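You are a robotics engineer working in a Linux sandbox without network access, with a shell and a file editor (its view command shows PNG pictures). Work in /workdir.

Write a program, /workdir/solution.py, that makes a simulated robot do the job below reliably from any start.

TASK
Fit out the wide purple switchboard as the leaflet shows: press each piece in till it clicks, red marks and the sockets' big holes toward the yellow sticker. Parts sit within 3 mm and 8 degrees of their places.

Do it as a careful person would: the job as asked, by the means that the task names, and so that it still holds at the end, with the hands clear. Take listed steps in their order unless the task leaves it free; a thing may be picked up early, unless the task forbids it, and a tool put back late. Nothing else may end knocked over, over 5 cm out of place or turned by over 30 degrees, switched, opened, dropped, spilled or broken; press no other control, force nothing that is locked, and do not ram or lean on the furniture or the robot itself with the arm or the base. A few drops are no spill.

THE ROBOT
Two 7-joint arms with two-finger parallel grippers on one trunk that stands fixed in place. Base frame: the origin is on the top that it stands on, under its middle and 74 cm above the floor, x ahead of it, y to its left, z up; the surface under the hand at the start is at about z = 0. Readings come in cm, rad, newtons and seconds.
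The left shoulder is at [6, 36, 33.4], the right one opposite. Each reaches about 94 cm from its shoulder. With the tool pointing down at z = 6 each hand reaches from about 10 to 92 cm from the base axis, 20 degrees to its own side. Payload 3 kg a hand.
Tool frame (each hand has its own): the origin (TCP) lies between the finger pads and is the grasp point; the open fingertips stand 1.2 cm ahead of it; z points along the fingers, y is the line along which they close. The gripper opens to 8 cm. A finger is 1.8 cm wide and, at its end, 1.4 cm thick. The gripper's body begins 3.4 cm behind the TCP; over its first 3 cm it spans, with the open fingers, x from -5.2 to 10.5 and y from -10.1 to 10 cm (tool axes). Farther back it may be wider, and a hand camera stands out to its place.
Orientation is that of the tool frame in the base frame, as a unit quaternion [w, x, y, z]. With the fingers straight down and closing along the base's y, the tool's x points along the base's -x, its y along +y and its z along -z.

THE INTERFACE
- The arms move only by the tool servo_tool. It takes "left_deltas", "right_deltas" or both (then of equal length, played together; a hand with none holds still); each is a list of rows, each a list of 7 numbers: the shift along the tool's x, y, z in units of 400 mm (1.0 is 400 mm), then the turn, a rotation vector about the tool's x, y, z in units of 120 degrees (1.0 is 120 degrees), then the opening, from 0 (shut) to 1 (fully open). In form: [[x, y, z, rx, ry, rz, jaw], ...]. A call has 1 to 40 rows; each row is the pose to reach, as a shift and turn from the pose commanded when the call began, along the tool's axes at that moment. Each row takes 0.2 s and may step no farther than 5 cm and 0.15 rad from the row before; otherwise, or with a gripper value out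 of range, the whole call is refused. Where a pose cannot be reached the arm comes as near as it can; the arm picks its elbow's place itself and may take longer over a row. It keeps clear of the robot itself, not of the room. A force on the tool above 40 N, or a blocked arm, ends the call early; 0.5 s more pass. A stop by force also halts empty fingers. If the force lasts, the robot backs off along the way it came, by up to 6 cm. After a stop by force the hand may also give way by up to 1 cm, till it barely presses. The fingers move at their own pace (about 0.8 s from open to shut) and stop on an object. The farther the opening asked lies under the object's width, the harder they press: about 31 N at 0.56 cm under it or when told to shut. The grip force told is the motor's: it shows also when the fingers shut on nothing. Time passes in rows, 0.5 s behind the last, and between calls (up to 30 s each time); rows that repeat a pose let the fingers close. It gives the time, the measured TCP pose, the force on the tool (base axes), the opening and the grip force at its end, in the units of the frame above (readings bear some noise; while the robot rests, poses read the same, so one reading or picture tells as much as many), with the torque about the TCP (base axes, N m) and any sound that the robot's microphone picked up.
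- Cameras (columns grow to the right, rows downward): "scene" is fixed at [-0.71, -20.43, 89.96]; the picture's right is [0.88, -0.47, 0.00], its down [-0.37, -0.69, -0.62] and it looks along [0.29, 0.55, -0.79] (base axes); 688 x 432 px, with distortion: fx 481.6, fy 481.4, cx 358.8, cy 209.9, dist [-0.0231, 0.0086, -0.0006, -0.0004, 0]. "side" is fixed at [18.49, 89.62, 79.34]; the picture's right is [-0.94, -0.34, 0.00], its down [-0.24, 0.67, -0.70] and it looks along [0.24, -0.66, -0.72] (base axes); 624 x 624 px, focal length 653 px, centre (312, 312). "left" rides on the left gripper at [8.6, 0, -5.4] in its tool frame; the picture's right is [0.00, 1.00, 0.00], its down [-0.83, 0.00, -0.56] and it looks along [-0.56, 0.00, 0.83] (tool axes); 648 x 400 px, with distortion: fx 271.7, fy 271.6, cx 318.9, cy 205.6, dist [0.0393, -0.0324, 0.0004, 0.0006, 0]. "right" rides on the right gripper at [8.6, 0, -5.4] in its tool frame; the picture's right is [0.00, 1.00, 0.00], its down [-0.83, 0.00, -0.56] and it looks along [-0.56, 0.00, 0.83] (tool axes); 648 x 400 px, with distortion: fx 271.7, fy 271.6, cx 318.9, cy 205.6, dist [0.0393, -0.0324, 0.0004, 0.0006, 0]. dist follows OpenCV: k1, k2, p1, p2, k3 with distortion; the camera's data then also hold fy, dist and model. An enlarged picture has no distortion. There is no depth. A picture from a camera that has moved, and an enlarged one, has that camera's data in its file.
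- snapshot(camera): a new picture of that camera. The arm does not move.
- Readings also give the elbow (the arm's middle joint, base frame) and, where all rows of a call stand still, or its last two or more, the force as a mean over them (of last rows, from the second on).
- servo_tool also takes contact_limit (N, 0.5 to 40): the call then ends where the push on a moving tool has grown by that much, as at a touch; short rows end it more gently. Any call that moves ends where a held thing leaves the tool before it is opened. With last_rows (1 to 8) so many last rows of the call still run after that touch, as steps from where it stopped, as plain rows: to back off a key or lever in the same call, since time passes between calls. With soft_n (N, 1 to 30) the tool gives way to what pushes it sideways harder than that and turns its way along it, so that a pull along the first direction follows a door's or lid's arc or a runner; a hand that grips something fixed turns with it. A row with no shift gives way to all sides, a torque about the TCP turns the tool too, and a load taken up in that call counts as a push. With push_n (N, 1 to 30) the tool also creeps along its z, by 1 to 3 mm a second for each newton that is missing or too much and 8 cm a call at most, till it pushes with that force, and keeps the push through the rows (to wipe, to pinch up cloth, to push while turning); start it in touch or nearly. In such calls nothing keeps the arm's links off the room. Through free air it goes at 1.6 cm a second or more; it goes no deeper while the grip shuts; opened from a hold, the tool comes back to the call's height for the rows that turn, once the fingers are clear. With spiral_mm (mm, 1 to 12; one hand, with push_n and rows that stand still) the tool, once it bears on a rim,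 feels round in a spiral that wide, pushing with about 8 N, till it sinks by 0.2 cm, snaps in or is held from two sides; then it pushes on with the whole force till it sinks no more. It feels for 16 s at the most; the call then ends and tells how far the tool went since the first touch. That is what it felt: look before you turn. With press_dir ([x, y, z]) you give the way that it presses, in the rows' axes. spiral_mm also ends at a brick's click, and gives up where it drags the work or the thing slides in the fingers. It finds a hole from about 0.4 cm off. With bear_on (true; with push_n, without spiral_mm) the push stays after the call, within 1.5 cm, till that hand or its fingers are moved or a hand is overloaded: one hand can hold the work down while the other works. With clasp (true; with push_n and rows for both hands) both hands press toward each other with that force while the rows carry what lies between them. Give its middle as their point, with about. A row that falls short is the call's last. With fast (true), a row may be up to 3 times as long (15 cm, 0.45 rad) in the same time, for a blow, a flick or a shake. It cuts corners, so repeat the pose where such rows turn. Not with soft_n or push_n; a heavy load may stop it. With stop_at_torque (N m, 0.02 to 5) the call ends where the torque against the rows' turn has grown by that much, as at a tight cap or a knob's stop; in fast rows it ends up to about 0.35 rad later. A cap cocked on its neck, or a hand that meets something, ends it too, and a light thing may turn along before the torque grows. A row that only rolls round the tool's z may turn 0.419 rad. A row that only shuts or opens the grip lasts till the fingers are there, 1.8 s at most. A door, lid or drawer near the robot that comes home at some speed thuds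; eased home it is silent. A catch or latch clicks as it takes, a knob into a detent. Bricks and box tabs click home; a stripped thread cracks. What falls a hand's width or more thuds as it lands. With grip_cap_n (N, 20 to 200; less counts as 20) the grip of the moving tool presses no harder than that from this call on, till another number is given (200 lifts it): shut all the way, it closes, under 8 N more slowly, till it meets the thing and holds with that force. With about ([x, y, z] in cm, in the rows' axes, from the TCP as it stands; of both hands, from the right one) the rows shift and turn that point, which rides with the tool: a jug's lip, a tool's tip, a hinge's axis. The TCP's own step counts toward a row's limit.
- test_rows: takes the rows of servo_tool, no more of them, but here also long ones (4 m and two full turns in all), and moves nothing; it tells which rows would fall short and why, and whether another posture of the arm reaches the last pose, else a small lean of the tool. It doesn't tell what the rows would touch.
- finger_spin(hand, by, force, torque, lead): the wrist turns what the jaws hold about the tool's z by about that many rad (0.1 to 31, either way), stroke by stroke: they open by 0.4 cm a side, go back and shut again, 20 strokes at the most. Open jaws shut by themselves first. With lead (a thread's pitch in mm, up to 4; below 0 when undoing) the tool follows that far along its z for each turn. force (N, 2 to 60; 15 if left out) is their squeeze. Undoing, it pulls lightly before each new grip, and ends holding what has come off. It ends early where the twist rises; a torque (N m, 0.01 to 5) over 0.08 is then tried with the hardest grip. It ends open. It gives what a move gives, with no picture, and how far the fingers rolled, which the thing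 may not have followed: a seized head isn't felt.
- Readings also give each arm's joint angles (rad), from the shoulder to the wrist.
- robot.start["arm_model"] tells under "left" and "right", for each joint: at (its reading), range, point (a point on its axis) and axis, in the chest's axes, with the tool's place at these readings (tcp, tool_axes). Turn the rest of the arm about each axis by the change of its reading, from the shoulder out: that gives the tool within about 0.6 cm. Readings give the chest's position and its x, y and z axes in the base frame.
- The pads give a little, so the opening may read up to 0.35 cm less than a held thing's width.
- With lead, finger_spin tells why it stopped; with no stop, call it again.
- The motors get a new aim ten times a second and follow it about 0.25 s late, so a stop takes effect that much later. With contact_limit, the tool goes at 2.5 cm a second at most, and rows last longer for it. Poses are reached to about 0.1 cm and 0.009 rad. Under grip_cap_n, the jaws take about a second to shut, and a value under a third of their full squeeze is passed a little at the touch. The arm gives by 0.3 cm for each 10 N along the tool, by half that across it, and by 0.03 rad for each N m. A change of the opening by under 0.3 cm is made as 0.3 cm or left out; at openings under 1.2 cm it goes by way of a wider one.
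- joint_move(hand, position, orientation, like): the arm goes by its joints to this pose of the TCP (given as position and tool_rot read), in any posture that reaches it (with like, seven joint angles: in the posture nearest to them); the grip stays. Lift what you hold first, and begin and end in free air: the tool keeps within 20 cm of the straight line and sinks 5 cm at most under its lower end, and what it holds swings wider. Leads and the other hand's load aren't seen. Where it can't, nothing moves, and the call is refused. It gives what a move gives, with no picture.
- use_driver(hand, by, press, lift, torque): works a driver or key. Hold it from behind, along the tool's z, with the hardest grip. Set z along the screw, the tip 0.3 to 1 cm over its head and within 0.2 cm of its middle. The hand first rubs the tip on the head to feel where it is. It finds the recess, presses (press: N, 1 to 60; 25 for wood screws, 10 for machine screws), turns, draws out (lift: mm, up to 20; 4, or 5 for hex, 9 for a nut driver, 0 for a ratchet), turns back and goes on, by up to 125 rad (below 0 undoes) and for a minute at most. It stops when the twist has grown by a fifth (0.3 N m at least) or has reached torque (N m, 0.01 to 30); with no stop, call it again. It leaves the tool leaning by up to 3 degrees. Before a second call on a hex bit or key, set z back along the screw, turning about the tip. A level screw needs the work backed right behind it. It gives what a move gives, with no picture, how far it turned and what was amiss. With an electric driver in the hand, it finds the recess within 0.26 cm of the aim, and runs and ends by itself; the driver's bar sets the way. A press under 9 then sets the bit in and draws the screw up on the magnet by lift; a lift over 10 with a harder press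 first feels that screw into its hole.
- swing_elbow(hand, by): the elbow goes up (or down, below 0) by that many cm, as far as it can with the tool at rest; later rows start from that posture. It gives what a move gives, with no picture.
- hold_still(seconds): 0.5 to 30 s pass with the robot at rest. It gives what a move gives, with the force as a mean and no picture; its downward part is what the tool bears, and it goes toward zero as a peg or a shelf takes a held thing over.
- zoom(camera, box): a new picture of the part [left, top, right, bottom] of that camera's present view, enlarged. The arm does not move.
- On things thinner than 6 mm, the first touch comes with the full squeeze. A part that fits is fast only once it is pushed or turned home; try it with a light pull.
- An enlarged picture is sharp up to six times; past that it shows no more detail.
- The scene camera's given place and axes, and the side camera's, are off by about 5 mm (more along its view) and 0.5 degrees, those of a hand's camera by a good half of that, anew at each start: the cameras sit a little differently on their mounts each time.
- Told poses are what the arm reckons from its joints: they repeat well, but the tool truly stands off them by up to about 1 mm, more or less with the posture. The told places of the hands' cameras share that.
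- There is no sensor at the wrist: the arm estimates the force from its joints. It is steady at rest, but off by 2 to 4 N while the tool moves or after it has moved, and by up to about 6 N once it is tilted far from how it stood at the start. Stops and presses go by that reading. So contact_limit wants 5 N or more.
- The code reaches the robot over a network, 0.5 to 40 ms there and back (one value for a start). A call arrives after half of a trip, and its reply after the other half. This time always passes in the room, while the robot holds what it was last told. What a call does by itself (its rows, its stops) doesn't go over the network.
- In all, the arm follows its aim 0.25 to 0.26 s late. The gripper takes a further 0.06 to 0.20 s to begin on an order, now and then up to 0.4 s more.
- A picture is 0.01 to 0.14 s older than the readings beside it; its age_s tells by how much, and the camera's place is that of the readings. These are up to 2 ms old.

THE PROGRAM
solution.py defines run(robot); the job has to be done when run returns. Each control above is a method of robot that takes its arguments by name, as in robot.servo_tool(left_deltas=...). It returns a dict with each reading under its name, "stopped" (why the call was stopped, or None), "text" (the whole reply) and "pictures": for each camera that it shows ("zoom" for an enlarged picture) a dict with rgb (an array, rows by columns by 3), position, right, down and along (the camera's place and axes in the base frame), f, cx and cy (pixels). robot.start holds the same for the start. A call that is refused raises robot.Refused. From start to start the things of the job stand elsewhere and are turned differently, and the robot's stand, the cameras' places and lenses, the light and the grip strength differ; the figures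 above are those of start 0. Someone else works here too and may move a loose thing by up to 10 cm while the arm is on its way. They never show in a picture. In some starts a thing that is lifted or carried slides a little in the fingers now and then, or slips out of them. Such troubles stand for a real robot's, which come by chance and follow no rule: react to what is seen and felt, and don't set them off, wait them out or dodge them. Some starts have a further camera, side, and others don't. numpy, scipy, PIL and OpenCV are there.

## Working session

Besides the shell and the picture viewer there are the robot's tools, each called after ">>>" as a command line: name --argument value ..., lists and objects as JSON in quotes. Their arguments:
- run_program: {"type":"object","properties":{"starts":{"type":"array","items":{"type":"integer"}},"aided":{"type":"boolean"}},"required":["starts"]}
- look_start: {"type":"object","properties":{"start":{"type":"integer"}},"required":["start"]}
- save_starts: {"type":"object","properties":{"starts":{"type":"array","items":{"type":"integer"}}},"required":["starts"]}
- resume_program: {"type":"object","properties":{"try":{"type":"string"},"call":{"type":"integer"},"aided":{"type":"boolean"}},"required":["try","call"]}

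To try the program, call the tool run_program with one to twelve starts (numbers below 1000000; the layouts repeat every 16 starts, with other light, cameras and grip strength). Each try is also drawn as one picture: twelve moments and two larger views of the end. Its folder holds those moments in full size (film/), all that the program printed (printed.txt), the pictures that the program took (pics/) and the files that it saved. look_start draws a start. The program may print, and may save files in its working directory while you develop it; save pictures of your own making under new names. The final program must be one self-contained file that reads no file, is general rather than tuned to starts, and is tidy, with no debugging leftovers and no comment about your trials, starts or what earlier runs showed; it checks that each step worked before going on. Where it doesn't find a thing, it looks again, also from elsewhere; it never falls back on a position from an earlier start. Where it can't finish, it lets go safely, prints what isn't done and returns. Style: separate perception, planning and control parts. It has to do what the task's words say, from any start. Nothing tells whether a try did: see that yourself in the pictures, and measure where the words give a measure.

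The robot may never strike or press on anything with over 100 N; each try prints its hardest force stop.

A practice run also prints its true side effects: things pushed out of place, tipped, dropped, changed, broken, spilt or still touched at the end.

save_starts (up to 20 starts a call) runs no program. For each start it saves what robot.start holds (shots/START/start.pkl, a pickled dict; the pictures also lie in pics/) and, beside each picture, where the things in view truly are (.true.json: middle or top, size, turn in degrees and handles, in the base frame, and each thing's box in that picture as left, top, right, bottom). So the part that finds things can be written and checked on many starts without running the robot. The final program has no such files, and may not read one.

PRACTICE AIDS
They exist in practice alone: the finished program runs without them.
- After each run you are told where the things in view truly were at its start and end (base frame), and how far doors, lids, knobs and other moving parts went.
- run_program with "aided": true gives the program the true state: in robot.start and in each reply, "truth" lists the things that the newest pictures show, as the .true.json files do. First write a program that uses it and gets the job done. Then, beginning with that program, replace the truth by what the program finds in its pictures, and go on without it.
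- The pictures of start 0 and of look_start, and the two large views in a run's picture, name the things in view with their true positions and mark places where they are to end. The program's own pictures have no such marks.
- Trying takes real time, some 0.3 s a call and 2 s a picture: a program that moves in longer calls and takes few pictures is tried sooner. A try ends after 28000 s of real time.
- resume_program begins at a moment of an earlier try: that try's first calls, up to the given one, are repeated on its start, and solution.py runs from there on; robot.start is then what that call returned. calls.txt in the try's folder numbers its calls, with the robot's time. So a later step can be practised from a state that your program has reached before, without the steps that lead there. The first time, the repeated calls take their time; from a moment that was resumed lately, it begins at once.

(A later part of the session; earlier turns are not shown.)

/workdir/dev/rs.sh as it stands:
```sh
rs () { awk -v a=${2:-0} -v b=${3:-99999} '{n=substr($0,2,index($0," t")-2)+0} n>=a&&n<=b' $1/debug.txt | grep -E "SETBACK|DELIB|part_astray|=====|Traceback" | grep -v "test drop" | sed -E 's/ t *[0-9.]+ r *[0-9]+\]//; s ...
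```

>>> run_program --starts '[60,61,62,63,64,65,66,67,68,69,70,71]'

```text
start 60: the program ran to its end; ended at 798 s after 428 calls; force stops 0; side effects: none; picture: runs/039_start60/film.png
truly, at the start (base frame, cm): wide purple switchboard middle [31.3, 11.6, 2.5], turned -94.0 degrees; clip-in switch middle [14.7, 6.2, 1.1], turned 67.0 degrees; clip-in switch middle [16.9, 23.8, 1.1], turned 122.0 degrees; clip-in switch middle [40.5, 33.3, 1.1], turned 8.0 degrees; clip-in switch middle [57.8, 36.6, 1.1], turned -52.0 degrees; clip-in switch middle [24.2, 35.6, 1.1], turned 59.0 degrees; clip-in blank middle [33.6, 33.4, 0.9], turned 156.0 degrees; neon indicator middle [16.7, -16.2, 1.1], turned -109.0 degrees; clip-in socket middle [2.6, -11.4, 0.8], turned 167.0 degrees; clip-in socket middle [12.5, 14.8, 0.8], turned 30.0 degrees; fan regulator middle [32.2, -11.0, 2.0], turned -22.0 degrees; fuse holder middle [31.0, -19.7, 0.9], turned 23.0 degrees; regulator knob middle [24.2, -14.8, 0.9], turned 28.0 degrees; blue fuse middle [7.9, 22.9, 1.4], turned 101.0 degrees; switchboard leaflet middle [56.9, 9.5, 13.3], turned -90.0 degrees; long side middle [45.0, 51.0, 2.0], turned -2.0 degrees
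truly, at the end (base frame, cm): wide purple switchboard middle [31.4, 11.7, 2.5], turned -94.0 degrees; clip-in switch middle [27.4, 12.0, 4.7], turned -94.0 degrees; clip-in switch middle [27.7, 15.6, 4.7], turned -94.0 degrees; clip-in switch middle [27.9, 19.2, 4.7], turned -94.0 degrees; clip-in switch middle [26.9, 4.8, 4.7], turned -95.0 degrees; clip-in switch middle [27.2, 8.4, 4.7], turned -94.0 degrees; clip-in blank middle [26.7, 1.2, 4.5], turned 86.0 degrees; neon indicator middle [28.2, 22.7, 4.7], turned -94.0 degrees; clip-in socket middle [34.3, 9.7, 4.6], turned -94.0 degrees; clip-in socket middle [34.8, 16.6, 4.6], turned -94.0 degrees; fan regulator middle [33.8, 2.4, 4.6], turned -94.0 degrees; fuse holder middle [35.2, 22.3, 4.5], turned 86.0 degrees; regulator knob middle [33.8, 2.4, 6.3], turned -95.0 degrees; blue fuse middle [35.2, 22.3, 5.4], turned 86.0 degrees
All parts are fitted.

start 61: the program ran to its end; ended at 826 s after 431 calls; force stops 0; side effects: none; picture: runs/039_start61/film.png
truly, at the start (base frame, cm): wide purple switchboard middle [30.4, 10.4, 2.5], turned -88.0 degrees; clip-in switch middle [30.6, 32.4, 1.1], turned -70.0 degrees; clip-in switch middle [14.3, 8.6, 1.1], turned -105.0 degrees; clip-in switch middle [12.6, 15.8, 1.1], turned 0.0 degrees; clip-in switch middle [39.7, 33.3, 1.1], turned -30.0 degrees; clip-in switch middle [19.8, 38.0, 1.1], turned 49.0 degrees; clip-in blank middle [12.2, 25.0, 0.9], turned -20.0 degrees; neon indicator middle [39.3, -21.1, 1.1], turned 166.0 degrees; clip-in socket middle [14.7, -23.5, 0.8], turned 138.0 degrees; clip-in socket middle [11.6, -0.6, 0.8], turned 120.0 degrees; fan regulator middle [50.3, -13.8, 2.0], turned 7.0 degrees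; fuse holder middle [4.7, -13.2, 0.9], turned 60.0 degrees; regulator knob middle [26.5, -13.7, 0.9], turned -115.0 degrees; blue fuse middle [19.4, -11.4, 1.4], turned -144.0 degrees; switchboard leaflet middle [54.9, 14.6, 13.3], turned -86.0 degrees; long side middle [45.0, 51.0, 2.0], turned -2.0 degrees
truly, at the end (base frame, cm): wide purple switchboard middle [31.2, 10.4, 2.5], turned -89.0 degrees; clip-in switch middle [27.1, 17.5, 4.7], turned -89.0 degrees; clip-in switch middle [27.2, 13.9, 4.7], turned -88.0 degrees; clip-in switch middle [27.3, 6.7, 4.7], turned -89.0 degrees; clip-in switch middle [27.2, 10.3, 4.7], turned -89.0 degrees; clip-in switch middle [27.4, 3.1, 4.7], turned -89.0 degrees; clip-in blank middle [27.5, -0.5, 4.5], turned 92.0 degrees; neon indicator middle [27.0, 21.1, 4.7], turned -89.0 degrees; clip-in socket middle [34.3, 8.7, 4.6], turned -89.0 degrees; clip-in socket middle [34.1, 15.6, 4.6], turned -88.0 degrees; fan regulator middle [34.5, 1.4, 4.6], turned -89.0 degrees; fuse holder middle [34.0, 21.3, 4.5], turned 91.0 degrees; regulator knob middle [34.5, 1.4, 6.3], turned -90.0 degrees; blue fuse middle [34.0, 21.3, 5.4], turned -89.0 degrees
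All parts are fitted.

start 62: the program ran to its end; ended at 1518 s after 616 calls; force stops 6, the hardest at 54 N; side effects: pl dome tipped; pl dome was pushed out of place; picture: runs/039_start62/film.png
truly, at the start (base frame, cm): wide purple switchboard middle [31.5, 9.5, 2.5], turned -90.0 degrees; clip-in switch middle [31.3, 34.1, 1.1], turned -178.0 degrees; clip-in switch middle [57.1, 37.9, 1.1], turned -105.0 degrees; clip-in switch middle [39.4, 29.4, 1.1], turned -107.0 degrees; clip-in switch middle [17.9, 27.9, 1.1], turned 46.0 degrees; clip-in switch middle [24.1, 36.7, 1.1], turned 72.0 degrees; clip-in blank middle [43.0, 22.7, 0.9], turned -177.0 degrees; neon indicator middle [41.9, -21.8, 1.1], turned 72.0 degrees; clip-in socket middle [17.2, -12.4, 0.8], turned -69.0 degrees; clip-in socket middle [34.1, -10.5, 0.8], turned 75.0 degrees; fan regulator middle [27.9, -19.8, 2.0], turned 144.0 degrees; fuse holder middle [41.7, -10.9, 0.9], turned -176.0 degrees; regulator knob middle [24.1, -12.1, 0.9], turned 15.0 degrees; blue fuse middle [14.7, -0.4, 1.4], turned -20.0 degrees; switchboard leaflet middle [56.9, 9.5, 13.3], turned -90.0 degrees; yellow lamp dome middle [39.0, -30.0, 2.9], turned -90.0 degrees
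truly, at the end (base frame, cm): wide purple switchboard middle [30.7, 9.7, 2.5], turned -93.0 degrees; clip-in switch middle [27.1, 17.1, 4.7], turned -93.0 degrees; clip-in switch middle [29.2, -27.2, 1.1], turned -67.0 degrees; clip-in switch middle [26.9, 13.5, 4.7], turned -93.0 degrees; clip-in switch middle [26.7, 9.9, 4.7], turned -93.0 degrees; clip-in switch middle [26.5, 6.3, 4.7], turned -93.0 degrees; clip-in blank middle [42.8, 22.7, 0.9], turned 175.0 degrees; neon indicator middle [35.1, -26.3, 1.1], turned -4.0 degrees; clip-in socket middle [33.6, 7.7, 4.6], turned -93.0 degrees; clip-in socket middle [34.0, 14.6, 4.6], turned -93.0 degrees; fan regulator middle [33.2, 0.4, 4.6], turned -93.0 degrees; fuse holder middle [34.3, 20.3, 4.5], turned -93.0 degrees; regulator knob middle [24.1, -12.1, 0.9], turned 15.0 degrees; blue fuse middle [14.7, -0.4, 1.4], turned -20.0 degrees
Stopping: the switch cannot be brought to its place.
Not fitted: switch, blank, neon indicator, knob, fuse.

start 63: the program ran to its end; ended at 732 s after 392 calls; force stops 1, the hardest at 40 N; side effects: none; picture: runs/039_start63/film.png
truly, at the start (base frame, cm): wide purple switchboard middle [36.5, 14.5, 2.5], turned -90.0 degrees; clip-in switch middle [13.7, 22.7, 1.1], turned 64.0 degrees; clip-in switch middle [31.8, 38.3, 1.1], turned -63.0 degrees; clip-in switch middle [53.9, 41.0, 1.1], turned -169.0 degrees; clip-in switch middle [47.7, 7.8, 1.1], turned -175.0 degrees; clip-in switch middle [23.8, 38.4, 1.1], turned -86.0 degrees; clip-in blank middle [43.2, 39.4, 0.9], turned -64.0 degrees; neon indicator middle [12.9, -11.0, 1.1], turned -153.0 degrees; clip-in socket middle [17.4, -0.4, 0.8], turned -101.0 degrees; clip-in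 socket middle [35.9, -6.1, 0.8], turned 130.0 degrees; fan regulator middle [45.6, -6.2, 2.0], turned -97.0 degrees; fuse holder middle [42.6, -19.0, 0.9], turned 106.0 degrees; regulator knob middle [20.2, -8.7, 0.9], turned -119.0 degrees; blue fuse middle [24.4, 10.5, 1.4], turned 69.0 degrees; switchboard leaflet middle [61.2, 14.9, 13.3], turned -91.0 degrees; yellow lamp dome middle [44.0, -25.0, 2.9], turned -90.0 degrees
truly, at the end (base frame, cm): wide purple switchboard middle [36.6, 14.5, 2.5], turned -90.0 degrees; clip-in switch middle [32.6, 14.5, 4.7], turned -89.0 degrees; clip-in switch middle [32.6, 21.7, 4.7], turned -90.0 degrees; clip-in switch middle [32.6, 7.3, 4.7], turned -90.0 degrees; clip-in switch middle [32.6, 18.1, 4.7], turned -90.0 degrees; clip-in switch middle [32.6, 10.9, 4.7], turned -90.0 degrees; clip-in blank middle [32.6, 3.7, 4.5], turned -90.0 degrees; neon indicator middle [32.6, 25.3, 4.7], turned -90.0 degrees; clip-in socket middle [39.6, 19.6, 4.6], turned -90.0 degrees; clip-in socket middle [39.6, 12.7, 4.6], turned -90.0 degrees; fan regulator middle [39.6, 5.4, 4.6], turned -90.0 degrees; fuse holder middle [39.6, 25.3, 4.5], turned 90.0 degrees; regulator knob middle [39.6, 5.4, 6.3], turned -91.0 degrees; blue fuse middle [39.6, 25.3, 5.4], turned 91.0 degrees
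All parts are fitted.

start 64: the program ran to its end; ended at 756 s after 402 calls; force stops 1, the hardest at 40 N; side effects: none; picture: runs/039_start64/film.png
truly, at the start (base frame, cm): wide purple switchboard middle [37.7, 25.7, 2.5], turned -93.0 degrees; clip-in switch middle [21.5, 39.4, 1.1], turned 59.0 degrees; clip-in switch middle [47.3, 49.3, 1.1], turned -97.0 degrees; clip-in switch middle [23.5, 32.2, 1.1], turned 116.0 degrees; clip-in switch middle [15.0, 25.1, 1.1], turned -74.0 degrees; clip-in switch middle [34.8, 48.4, 1.1], turned -159.0 degrees; clip-in blank middle [59.0, 53.3, 0.9], turned -113.0 degrees; neon indicator middle [21.4, 17.1, 1.1], turned 142.0 degrees; clip-in socket middle [25.5, 2.1, 0.8], turned 50.0 degrees; clip-in socket middle [36.7, 4.8, 0.8], turned 32.0 degrees; fan regulator middle [10.4, 9.7, 2.0], turned 147.0 degrees; fuse holder middle [45.2, -4.5, 0.9], turned 110.0 degrees; regulator knob middle [21.8, 25.5, 0.9], turned -139.0 degrees; blue fuse middle [23.3, 11.0, 1.4], turned -75.0 degrees; switchboard leaflet middle [61.9, 24.5, 13.3], turned -90.0 degrees; yellow lamp dome middle [44.0, -15.0, 2.9], turned -90.0 degrees
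truly, at the end (base frame, cm): wide purple switchboard middle [38.4, 26.1, 2.5], turned -93.0 degrees; clip-in switch middle [34.4, 26.3, 4.7], turned -94.0 degrees; clip-in switch middle [34.0, 19.1, 4.7], turned -93.0 degrees; clip-in switch middle [34.6, 29.9, 4.7], turned -94.0 degrees; clip-in switch middle [34.8, 33.5, 4.7], turned -93.0 degrees; clip-in switch middle [34.2, 22.7, 4.7], turned -93.0 degrees; clip-in blank middle [33.8, 15.5, 4.5], turned -93.0 degrees; neon indicator middle [35.0, 37.1, 4.7], turned 87.0 degrees; clip-in socket middle [41.7, 31.0, 4.6], turned -93.0 degrees; clip-in socket middle [41.3, 24.1, 4.6], turned -93.0 degrees; fan regulator middle [40.8, 16.8, 4.6], turned -93.0 degrees; fuse holder middle [42.0, 36.7, 4.5], turned 86.0 degrees; regulator knob middle [40.8, 16.8, 6.3], turned -93.0 degrees; blue fuse middle [42.0, 36.7, 5.4], turned -94.0 degrees
All parts are fitted.

start 65: the program ran to its end; ended at 703 s after 387 calls; force stops 1, the hardest at 40 N; side effects: none; picture: runs/039_start65/film.png
truly, at the start (base frame, cm): wide purple switchboard middle [33.3, 8.8, 2.5], turned -86.0 degrees; clip-in switch middle [18.8, 10.2, 1.1], turned 53.0 degrees; clip-in switch middle [28.7, 35.7, 1.1], turned -10.0 degrees; clip-in switch middle [36.5, 30.3, 1.1], turned -104.0 degrees; clip-in switch middle [38.2, 39.4, 1.1], turned -50.0 degrees; clip-in switch middle [16.5, 18.2, 1.1], turned 76.0 degrees; clip-in blank middle [55.1, 32.8, 0.9], turned -150.0 degrees; neon indicator middle [17.4, 2.0, 1.1], turned 52.0 degrees; clip-in socket middle [22.2, -11.8, 0.8], turned -69.0 degrees; clip-in socket middle [30.3, -12.0, 0.8], turned -87.0 degrees; fan regulator middle [39.7,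 -12.2, 2.0], turned -164.0 degrees; fuse holder middle [41.2, -22.2, 0.9], turned 45.0 degrees; regulator knob middle [16.7, 24.1, 0.9], turned 169.0 degrees; blue fuse middle [7.6, 11.1, 1.4], turned -140.0 degrees; long side middle [45.0, 51.0, 2.0], turned -2.0 degrees; switchboard leaflet middle [54.9, 6.3, 13.3], turned -89.0 degrees
truly, at the end (base frame, cm): wide purple switchboard middle [34.5, 8.9, 2.5], turned -86.0 degrees; clip-in switch middle [30.5, 8.7, 4.7], turned -86.0 degrees; clip-in switch middle [30.3, 12.3, 4.7], turned -86.0 degrees; clip-in switch middle [30.1, 15.9, 4.7], turned -86.0 degrees; clip-in switch middle [30.7, 5.1, 4.7], turned -87.0 degrees; clip-in switch middle [31.0, 1.5, 4.7], turned -86.0 degrees; clip-in blank middle [31.2, -2.1, 4.5], turned 94.0 degrees; neon indicator middle [29.8, 19.4, 4.7], turned 93.0 degrees; clip-in socket middle [37.2, 14.2, 4.6], turned -86.0 degrees; clip-in socket middle [37.6, 7.3, 4.6], turned -87.0 degrees; fan regulator middle [38.1, 0.0, 4.6], turned -86.0 degrees; fuse holder middle [36.8, 19.9, 4.5], turned 93.0 degrees; regulator knob middle [38.1, 0.0, 6.3], turned -87.0 degrees; blue fuse middle [36.9, 19.9, 5.4], turned 93.0 degrees
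All parts are fitted.

start 66: the program ran to its end; ended at 929 s after 446 calls; force stops 3, the hardest at 40 N; side effects: none; picture: runs/039_start66/film.png
truly, at the start (base frame, cm): wide purple switchboard middle [36.5, 34.5, 2.5], turned -90.0 degrees; clip-in switch middle [44.0, 54.4, 1.1], turned 28.0 degrees; clip-in switch middle [21.5, 52.8, 1.1], turned -78.0 degrees; clip-in switch middle [17.2, 59.2, 1.1], turned -71.0 degrees; clip-in switch middle [47.8, 39.9, 1.1], turned 7.0 degrees; clip-in switch middle [35.7, 59.9, 1.1], turned 131.0 degrees; clip-in blank middle [47.5, 62.4, 0.9], turned 97.0 degrees; neon indicator middle [17.4, 9.3, 1.1], turned -173.0 degrees; clip-in socket middle [22.1, 35.4, 0.8], turned -174.0 degrees; clip-in socket middle [33.3, 11.8, 0.8], turned -154.0 degrees; fan regulator middle [44.3, 12.4, 2.0], turned 123.0 degrees; fuse holder middle [14.0, 21.3, 0.9], turned 159.0 degrees; regulator knob middle [20.8, 28.3, 0.9], turned 120.0 degrees; blue fuse middle [24.6, 47.5, 1.4], turned 1.0 degrees; switchboard leaflet middle [62.2, 34.0, 13.3], turned -90.0 degrees; yellow lamp dome middle [44.0, -5.0, 2.9], turned -90.0 degrees
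truly, at the end (base frame, cm): wide purple switchboard middle [36.9, 35.3, 2.5], turned -90.0 degrees; clip-in switch middle [32.9, 35.3, 4.7], turned -90.0 degrees; clip-in switch middle [32.9, 38.9, 4.7], turned -90.0 degrees; clip-in switch middle [32.8, 28.1, 4.7], turned -90.0 degrees; clip-in switch middle [32.9, 42.5, 4.7], turned -90.0 degrees; clip-in switch middle [32.8, 31.7, 4.7], turned -90.0 degrees; clip-in blank middle [32.8, 24.5, 4.5], turned 90.0 degrees; neon indicator middle [32.9, 46.1, 4.7], turned 90.0 degrees; clip-in socket middle [39.8, 33.5, 4.6], turned -90.0 degrees; clip-in socket middle [39.9, 40.4, 4.6], turned -90.0 degrees; fan regulator middle [39.8, 26.2, 4.6], turned -90.0 degrees; fuse holder middle [39.9, 46.1, 4.5], turned -90.0 degrees; regulator knob middle [39.8, 26.2, 6.3], turned -90.0 degrees; blue fuse middle [39.9, 46.1, 5.4], turned -89.0 degrees
All parts are fitted.

start 67: the program ran to its end; ended at 799 s after 434 calls; force stops 0; side effects: none; picture: runs/039_start67/film.png
truly, at the start (base frame, cm): wide purple switchboard middle [35.8, 13.2, 2.5], turned -89.0 degrees; clip-in switch middle [17.4, 20.2, 1.1], turned -79.0 degrees; clip-in switch middle [17.0, 13.4, 1.1], turned 118.0 degrees; clip-in switch middle [47.7, 6.9, 1.1], turned -178.0 degrees; clip-in switch middle [39.6, 32.5, 1.1], turned -18.0 degrees; clip-in switch middle [20.0, 26.9, 1.1], turned -160.0 degrees; clip-in blank middle [54.3, 42.6, 0.9], turned 32.0 degrees; neon indicator middle [27.9, -5.4, 1.1], turned -93.0 degrees; clip-in socket middle [53.4, -15.2, 0.8], turned 55.0 degrees; clip-in socket middle [24.8, -12.5, 0.8], turned 1.0 degrees; fan regulator middle [39.7, -10.4, 2.0], turned 93.0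 degrees; fuse holder middle [12.7, 1.0, 0.9], turned 117.0 degrees; regulator knob middle [47.0, -1.9, 0.9], turned 80.0 degrees; blue fuse middle [24.1, 10.2, 1.4], turned 147.0 degrees; switchboard leaflet middle [61.9, 14.5, 13.3], turned -90.0 degrees; yellow lamp dome middle [44.0, -25.0, 2.9], turned -90.0 degrees
truly, at the end (base frame, cm): wide purple switchboard middle [36.6, 13.2, 2.5], turned -90.0 degrees; clip-in switch middle [32.5, 20.3, 4.7], turned -89.0 degrees; clip-in switch middle [32.6, 13.1, 4.7], turned -90.0 degrees; clip-in switch middle [32.6, 16.7, 4.7], turned -90.0 degrees; clip-in switch middle [32.6, 5.9, 4.7], turned -90.0 degrees; clip-in switch middle [32.6, 9.5, 4.7], turned -90.0 degrees; clip-in blank middle [32.7, 2.3, 4.5], turned -90.0 degrees; neon indicator middle [32.5, 23.9, 4.7], turned -90.0 degrees; clip-in socket middle [39.6, 18.3, 4.6], turned -90.0 degrees; clip-in socket middle [39.6, 11.4, 4.6], turned -90.0 degrees; fan regulator middle [39.6, 4.1, 4.6], turned -90.0 degrees; fuse holder middle [39.5, 24.0, 4.5], turned 90.0 degrees; regulator knob middle [39.6, 4.1, 6.3], turned -90.0 degrees; blue fuse middle [39.6, 24.0, 5.4], turned 90.0 degrees
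All parts are fitted.

start 68: the program ran to its end; ended at 793 s after 439 calls; force stops 0; side effects: none; picture: runs/039_start68/film.png
truly, at the start (base frame, cm): wide purple switchboard middle [31.5, 9.5, 2.5], turned -90.0 degrees; clip-in switch middle [3.2, 23.2, 1.1], turned -168.0 degrees; clip-in switch middle [50.0, 36.6, 1.1], turned -63.0 degrees; clip-in switch middle [42.7, 24.4, 1.1], turned -173.0 degrees; clip-in switch middle [10.0, 17.3, 1.1], turned -171.0 degrees; clip-in switch middle [24.7, 34.3, 1.1], turned -142.0 degrees; clip-in blank middle [33.3, 33.2, 0.9], turned -75.0 degrees; neon indicator middle [44.9, -20.3, 1.1], turned -105.0 degrees; clip-in socket middle [14.4, -14.1, 0.8], turned 138.0 degrees; clip-in socket middle [27.4, -11.4, 0.8], turned -15.0 degrees; fan regulator middle [40.4, -10.0, 2.0], turned -105.0 degrees; fuse holder middle [30.5, -20.0, 0.9], turned 54.0 degrees; regulator knob middle [14.7, 7.1, 0.9], turned 34.0 degrees; blue fuse middle [20.2, 1.9, 1.4], turned 31.0 degrees; switchboard leaflet middle [56.9, 9.5, 13.3], turned -90.0 degrees; long side middle [45.0, 51.0, 2.0], turned -2.0 degrees
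truly, at the end (base frame, cm): wide purple switchboard middle [31.5, 9.6, 2.5], turned -90.0 degrees; clip-in switch middle [27.5, 2.4, 4.7], turned -91.0 degrees; clip-in switch middle [27.5, 9.6, 4.7], turned -90.0 degrees; clip-in switch middle [27.5, 16.8, 4.7], turned -90.0 degrees; clip-in switch middle [27.5, 6.0, 4.7], turned -91.0 degrees; clip-in switch middle [27.5, 13.2, 4.7], turned -91.0 degrees; clip-in blank middle [27.5, -1.2, 4.5], turned -90.0 degrees; neon indicator middle [27.5, 20.4, 4.7], turned -90.0 degrees; clip-in socket middle [34.5, 7.8, 4.6], turned -90.0 degrees; clip-in socket middle [34.5, 14.7, 4.6], turned -90.0 degrees; fan regulator middle [34.5, 0.5, 4.6], turned -90.0 degrees; fuse holder middle [34.5, 20.4, 4.5], turned -90.0 degrees; regulator knob middle [34.5, 0.5, 6.3], turned -91.0 degrees; blue fuse middle [34.6, 20.4, 5.4], turned -89.0 degrees
All parts are fitted.

start 69: the program ran to its end; ended at 650 s after 357 calls; force stops 0; side effects: none; picture: runs/039_start69/film.png
truly, at the start (base frame, cm): wide purple switchboard middle [36.5, 19.5, 2.5], turned -90.0 degrees; clip-in switch middle [23.7, 12.1, 1.1], turned -16.0 degrees; clip-in switch middle [29.9, 41.2, 1.1], turned 113.0 degrees; clip-in switch middle [38.0, 38.2, 1.1], turned 85.0 degrees; clip-in switch middle [44.6, 46.5, 1.1], turned 21.0 degrees; clip-in switch middle [22.1, 43.9, 1.1], turned 47.0 degrees; clip-in blank middle [37.8, 44.7, 0.9], turned 153.0 degrees; neon indicator middle [39.3, 1.2, 1.1], turned -66.0 degrees; clip-in socket middle [28.0, -9.0, 0.8], turned 71.0 degrees; clip-in socket middle [15.4, -0.7, 0.8], turned -59.0 degrees; fan regulator middle [27.5, 0.8, 2.0], turned -86.0 degrees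; fuse holder middle [39.7, -8.7, 0.9], turned -80.0 degrees; regulator knob middle [16.9, 12.1, 0.9], turned 99.0 degrees; blue fuse middle [15.4, 27.3, 1.4], turned -33.0 degrees; switchboard leaflet middle [60.1, 19.5, 13.3], turned -87.0 degrees; long side middle [50.0, 61.0, 2.0], turned -2.0 degrees
truly, at the end (base frame, cm): wide purple switchboard middle [36.7, 19.7, 2.5], turned -90.0 degrees; clip-in switch middle [32.7, 26.9, 4.7], turned -90.0 degrees; clip-in switch middle [32.7, 23.3, 4.7], turned -90.0 degrees; clip-in switch middle [32.7, 16.1, 4.7], turned -90.0 degrees; clip-in switch middle [32.7, 19.7, 4.7], turned -90.0 degrees; clip-in switch middle [32.6, 12.5, 4.7], turned -90.0 degrees; clip-in blank middle [32.6, 8.9, 4.5], turned 90.0 degrees; neon indicator middle [32.7, 30.5, 4.7], turned -90.0 degrees; clip-in socket middle [39.7, 24.8, 4.6], turned -90.0 degrees; clip-in socket middle [39.7, 17.9, 4.6], turned -90.0 degrees; fan regulator middle [39.6, 10.6, 4.6], turned -90.0 degrees; fuse holder middle [39.7, 30.5, 4.5], turned -90.0 degrees; regulator knob middle [39.6, 10.6, 6.3], turned -90.0 degrees; blue fuse middle [39.8, 30.5, 5.4], turned -90.0 degrees
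All parts are fitted.

start 70: the program ran to its end; ended at 800 s after 424 calls; force stops 2, the hardest at 40 N; side effects: none; picture: runs/039_start70/film.png
truly, at the start (base frame, cm): wide purple switchboard middle [37.7, 24.7, 2.5], turned -91.0 degrees; clip-in switch middle [16.2, 46.5, 1.1], turned -107.0 degrees; clip-in switch middle [42.2, 45.7, 1.1], turned 106.0 degrees; clip-in switch middle [10.5, 22.4, 1.1], turned -152.0 degrees; clip-in switch middle [59.8, 52.1, 1.1], turned -142.0 degrees; clip-in switch middle [20.8, 54.0, 1.1], turned 19.0 degrees; clip-in blank middle [21.0, 30.3, 0.9], turned -112.0 degrees; neon indicator middle [11.1, 4.6, 1.1], turned 130.0 degrees; clip-in socket middle [26.5, 4.8, 0.8], turned 8.0 degrees; clip-in socket middle [41.6, 5.2, 0.8], turned -96.0 degrees; fan regulator middle [43.9, -3.3, 2.0], turned 77.0 degrees; fuse holder middle [32.4, -3.4, 0.9], turned 14.0 degrees; regulator knob middle [16.6, 19.5, 0.9], turned -110.0 degrees; blue fuse middle [22.4, 17.8, 1.4], turned 35.0 degrees; switchboard leaflet middle [61.9, 24.5, 13.3], turned -90.0 degrees; long side middle [50.0, 66.0, 2.0], turned -2.0 degrees
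truly, at the end (base frame, cm): wide purple switchboard middle [37.9, 25.0, 2.5], turned -91.0 degrees; clip-in switch middle [33.8, 21.5, 4.7], turned -91.0 degrees; clip-in switch middle [33.9, 28.7, 4.7], turned -91.0 degrees; clip-in switch middle [34.0, 32.3, 4.7], turned -91.0 degrees; clip-in switch middle [33.8, 17.9, 4.7], turned -91.0 degrees; clip-in switch middle [33.9, 25.1, 4.7], turned -91.0 degrees; clip-in blank middle [33.7, 14.3, 4.5], turned -91.0 degrees; neon indicator middle [34.0, 35.9, 4.7], turned 89.0 degrees; clip-in socket middle [40.8, 23.2, 4.6], turned -91.0 degrees; clip-in socket middle [40.9, 30.1, 4.6], turned -91.0 degrees; fan regulator middle [40.7, 15.9, 4.6], turned -91.0 degrees; fuse holder middle [41.0, 35.8, 4.5], turned 89.0 degrees; regulator knob middle [40.7, 15.9, 6.3], turned -91.0 degrees; blue fuse middle [41.0, 35.8, 5.4], turned -91.0 degrees
All parts are fitted.

start 71: the program ran to its end; ended at 673 s after 375 calls; force stops 0; side effects: none; picture: runs/039_start71/film.png
truly, at the start (base frame, cm): wide purple switchboard middle [34.7, 13.4, 2.5], turned -91.0 degrees; clip-in switch middle [28.3, 32.8, 1.1], turned 170.0 degrees; clip-in switch middle [19.8, 12.9, 1.1], turned -98.0 degrees; clip-in switch middle [42.1, 32.5, 1.1], turned -167.0 degrees; clip-in switch middle [21.9, 27.8, 1.1], turned -177.0 degrees; clip-in switch middle [25.1, 42.0, 1.1], turned -85.0 degrees; clip-in blank middle [41.4, 39.7, 0.9], turned 85.0 degrees; neon indicator middle [20.3, -1.2, 1.1], turned 133.0 degrees; clip-in socket middle [17.8, -10.1, 0.8], turned -53.0 degrees; clip-in socket middle [33.9, -11.4, 0.8], turned -86.0 degrees; fan regulator middle [52.0, -17.6, 2.0], turned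 -51.0 degrees; fuse holder middle [44.3, -5.1, 0.9], turned 106.0 degrees; regulator knob middle [14.2, -18.6, 0.9], turned -123.0 degrees; blue fuse middle [47.3, 19.1, 1.4], turned 154.0 degrees; switchboard leaflet middle [61.9, 14.5, 13.3], turned -90.0 degrees; yellow lamp dome middle [44.0, -25.0, 2.9], turned -90.0 degrees
truly, at the end (base frame, cm): wide purple switchboard middle [34.8, 13.5, 2.5], turned -91.0 degrees; clip-in switch middle [30.8, 13.5, 4.7], turned -91.0 degrees; clip-in switch middle [30.9, 20.7, 4.7], turned -91.0 degrees; clip-in switch middle [30.8, 9.9, 4.7], turned -91.0 degrees; clip-in switch middle [30.9, 17.1, 4.7], turned -91.0 degrees; clip-in switch middle [30.7, 6.3, 4.7], turned -91.0 degrees; clip-in blank middle [30.7, 2.7, 4.5], turned 90.0 degrees; neon indicator middle [31.0, 24.3, 4.7], turned 89.0 degrees; clip-in socket middle [37.8, 11.6, 4.6], turned -91.0 degrees; clip-in socket middle [37.9, 18.5, 4.6], turned -91.0 degrees; fan regulator middle [37.7, 4.3, 4.6], turned -91.0 degrees; fuse holder middle [38.0, 24.2, 4.5], turned 89.0 degrees; regulator knob middle [37.7, 4.3, 6.3], turned -91.0 degrees; blue fuse middle [38.0, 24.2, 5.4], turned 89.0 degrees
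All parts are fitted.
```

```bash
cd /workdir/runs; . ../dev/rs.sh; for r in 039_start*; do echo "== $r"; rs $r | cut -c1-150; done
```

```text
== 039_start60
[ 54 !! something is in the way of the left hand
== 039_start61
[ 283 !! the spot for the part is not bare
[ 287 !! the spot for the part is not bare
[ 291 !! the spot for the part is not bare
[ 296 !! the spot for the part is not bare
[ 323 ~ blank 4: [17.71 9.03 0.02] y-136.8 t0.7 score 0.96 sup 0.96
[ 323 => blank right from [17.71 9.03 0.02] y-136.8 t0.7 cost 7.7 grasp 2.8 w 5.8 p15 r0 o0.0 sh0.25 direct
== 039_start62
[ 24 !! the fingers did not close on the socket
[ 45 ~ socket 4: [ 14.37 -19.71 0. ] y-71.0 t0.0 score 1.00 sup 1.00
[ 269 !! the left arm was stopped: stopped (left hand): the force on the tool passed its limit at 40 N (the readings are from after the stop); the com
[ 270 !! the left arm was stopped: stopped (left hand): the force on the tool passed its limit at 47 N (the readings are from after the stop); the com
[ 271 !! the left arm was stopped: stopped (left hand): the force on the tool passed its limit at 47 N (the readings are from after the stop); the com
[ 272 !! the left arm was stopped: stopped (left hand): the force on the tool passed its limit at 40 N (the readings are from after the stop); the com
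[ 287 !! the left arm was stopped: stopped (left hand): the force on the tool passed its limit at 41 N (the readings are from after the stop); the com
[ 289 !! the left arm was stopped: stopped (left hand): the force on the tool passed its limit at 54 N (the readings are from after the stop); the com
[ 301 ~ switch 4: [33.3 9.09 7.47] y79.8 t162.5 score 0.28 sup 0.35
[ 310 ~ switch 4: [33.24 -1.13 6.82] y14.8 t176.3 score 0.38 sup 0.51
[ 326 ~ switch 4: [43.86 -1.73 5.79] y-28.8 t85.6 score 0.47 sup 0.59
[ 335 ~ switch 4: [39.29 -8.79 2.74] y7.0 t136.1 score 0.23 sup 0.32
[ 351 ~ switch 4: [26.44 6.15 6.7 ] y-134.4 t176.0 score 0.37 sup 0.66
[ 360 ~ switch 4: [33.87 9.2 6.8 ] y-59.4 t176.8 score 0.08 sup 0.31
[ 379 ~ switch 4: [35.67 14.28 7.21] y100.4 t163.3 score 0.28 sup 0.35
[ 387 ~ switch 4: [26.9 13.27 6.73] y-99.8 t173.5 score 0.37 sup 0.61
[ 401 ~ switch 3: [ 40.31 -22.64 2.35] y-15.2 t47.3 score 0.39 sup 0.49
[ 412 ~ switch 4: [33.75 15.95 7.75] y16.2 t175.7 score 0.26 sup 0.33
[ 428 ~ switch 4: [26.64 9.77 6.82] y-151.8 t176.0 score 0.48 sup 0.63
[ 437 ~ switch 4: [33.8 5.99 6.93] y91.6 t171.1 score 0.29 sup 0.36
[ 451 ~ switch 4: [34.34 20.48 6.48] y-105.6 t171.6 score 0.09 sup 0.49
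[ 462 ~ switch 4: [39.86 -7.52 3.52] y44.2 t138.0 score 0.11 sup 0.25
[ 462 => NONE
[ 462 !! no switch is to be seen where it can be taken
[ 482 ~ switch 4: [40.11 -7.52 3.68] y52.0 t147.5 score 0.02 sup 0.27
[ 490 ~ switch 2: [ 35.12 -26.3 2.94] y27.4 t172.6 score 0.44 sup 0.68
[ 499 ~ switch 3: [ 29.08 -27.12 0.02] y-67.2 t0.5 score 1.00 sup 1.00
[ 499 => switch left from [ 29.08 -27.12 0.02] y-67.2 t0.5 cost 11.9 grasp 0.0 w 5.8 p0 r0 o0.0 sh0.0 direct
[ 504 !! the fingers met something beside the switch
[ 526 ~ switch 3: [ 29.09 -27.15 0.02] y-67.2 t0.3 score 1.00 sup 1.00
[ 526 => switch left from [ 29.09 -27.15 0.02] y-67.2 t0.3 cost 13.2 grasp 0.0 w 5.8 p0 r0 o0.0 sh0.0 direct
[ 531 !! the fingers met something beside the switch
[ 555 ~ switch 3: [ 29.1 -27.14 0. ] y-67.2 t0.0 score 1.00 sup 1.00
[ 560 !! the fingers met something beside the switch
[ 582 ~ switch 3: [ 29.09 -27.12 0. ] y-67.1 t0.0 score 1.00 sup 1.00
[ 587 !! the fingers met something beside the switch
[ 608 ~ switch 3: [ 29.08 -27.13 0.02] y-67.2 t0.5 score 1.00 sup 1.00
[ 608 => switch left from [ 29.08 -27.13 0.02] y-67.2 t0.5 cost 9.6 grasp 0.0 w 2.7 p0 r0 o0.0 sh0.0 STAGE [ 33. -12. 0.] y-48.1 t0.0
[ 612 !! something is in the way of the left hand
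[ 613 !! the switch cannot be brought to its place
== 039_start63
[ 240 !! the switch has to be taken in another way
== 039_start64
== 039_start65
[ 314 !! the fingers did not close on the knob
[ 337 ~ knob 3: [24.05 28.59 -0. ] y160.0 t0.0 score 0.99 sup 0.99
== 039_start66
== 039_start67
[ 395 !! the fuse does not click home
[ 418 ~ fuse 4: [39.54 23.92 4.51] y-90.0 t2.1 score 0.98 sup 1.00
[ 418 => fuse right from [39.54 23.92 4.51] y-90.0 t2.1 cost 0.3 grasp 0.0 w 3.6 p0 r0 o0.0 sh0.0 PRESS
== 039_start68
[ 259 !! the right arm finds no free way
[ 403 !! the fuse does not click home
[ 425 ~ fuse 3: [34.49 20.51 4.2 ] y90.8 t3.1 score 1.00 sup 1.00
[ 425 => fuse right from [34.49 20.51 4.2 ] y90.8 t3.1 cost 0.2 grasp 0.0 w 1.8 p0 r0 o0.0 sh0.0 PRESS
== 039_start69
== 039_start70
== 039_start71
```

View /workdir/runs/039_start62/film.png

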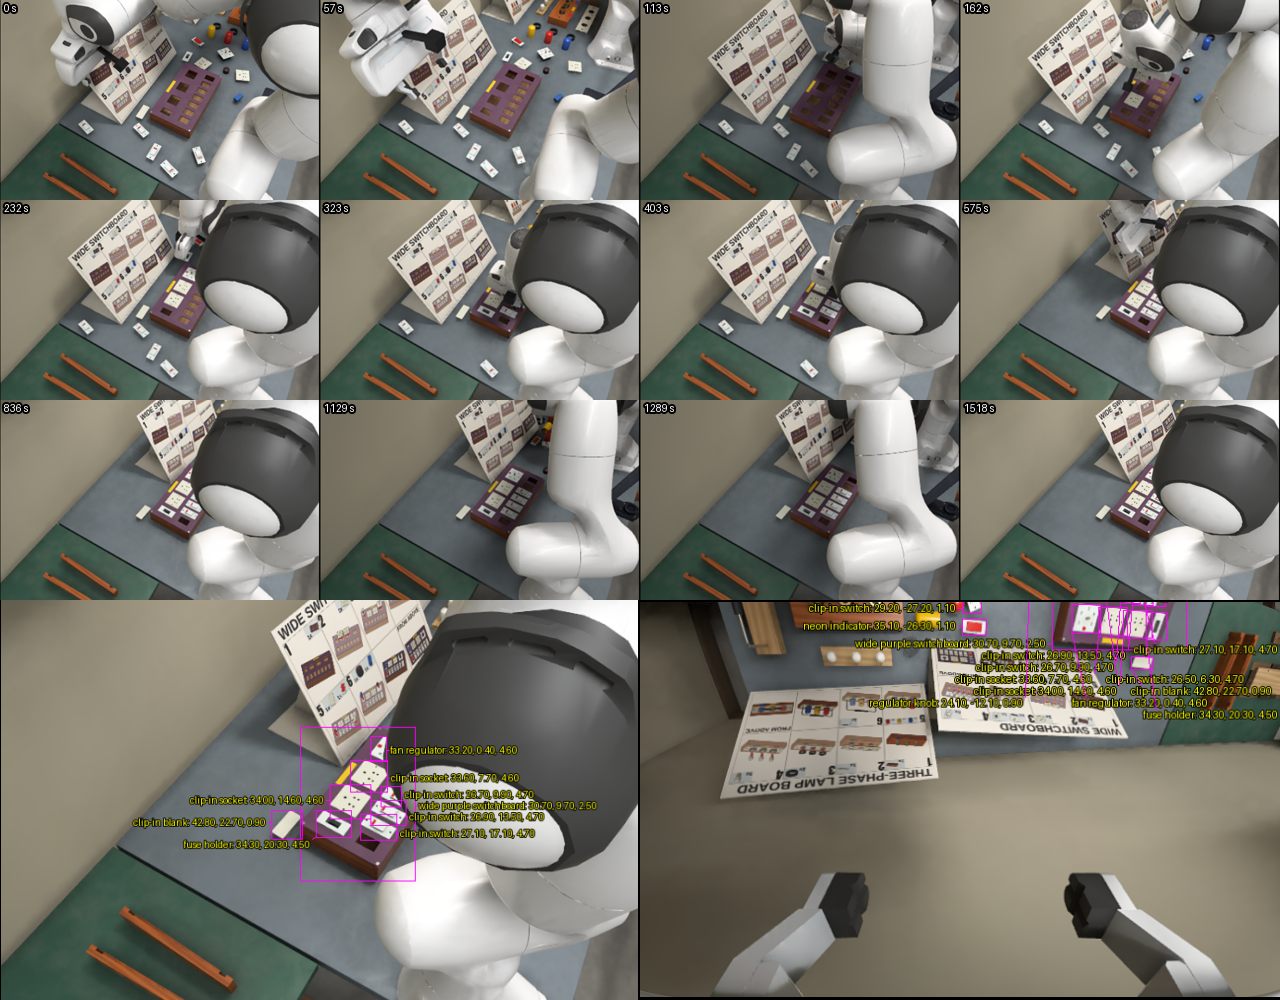

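```bash
cd /workdir; ls; ls runs | tail -20; cat dev/sel.sh; cat dev/rs.sh; wc -l src/*.py
```

```text
__pycache__
dev
pics
runs
shots
show.py
solution.py
src
start0
037_start54
037_start55
037_start56
037_start57
037_start58
037_start59
038_start48
038_start52
039_start60
039_start61
039_start62
039_start63
039_start64
039_start65
039_start66
039_start67
039_start68
039_start69
039_start70
039_start71
sel () 
{ 
    awk -v a=$2 -v b=$3 '{n=substr($0,2,4)+0} n>=a&&n<=b' $1/debug.txt | sed 's/ q \[.*//; s/stopped in row/STOP/; s/the force on the tool changed by as much as was asked.*/limit/; s/contact_limit/cl/' | cut -c1-165
}
rs () { awk -v a=${2:-0} -v b=${3:-99999} '{n=substr($0,2,index($0," t")-2)+0} n>=a&&n<=b' $1/debug.txt | grep -E "SETBACK|DELIB|part_astray|=====|Traceback" | grep -v "test drop" | sed -E 's/ t *[0-9.]+ r *[0-9]+\]//; s/next_transfer ===========/=>/; s/ \([0-9.]+s\)$//; s/ \([-0-9., ]*\) / /; s/!!!!!! SETBACK/!!/; s/part_astray/~/; s/near \[[^]]*\] views//; s/ +/ /g' | grep -vE "t0.0 cost.*(direct|STAGE.*t0.0)$" | cut -c1-170; }
   117 src/a_geometry.py
   327 src/b_shapes.py
    58 src/c_world.py
   190 src/d_edges.py
   477 src/e_find.py
    99 src/f_reach.py
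   504 src/g_plan.py
   147 src/h_hand.py
   431 src/i_job.py
  2350 total
```

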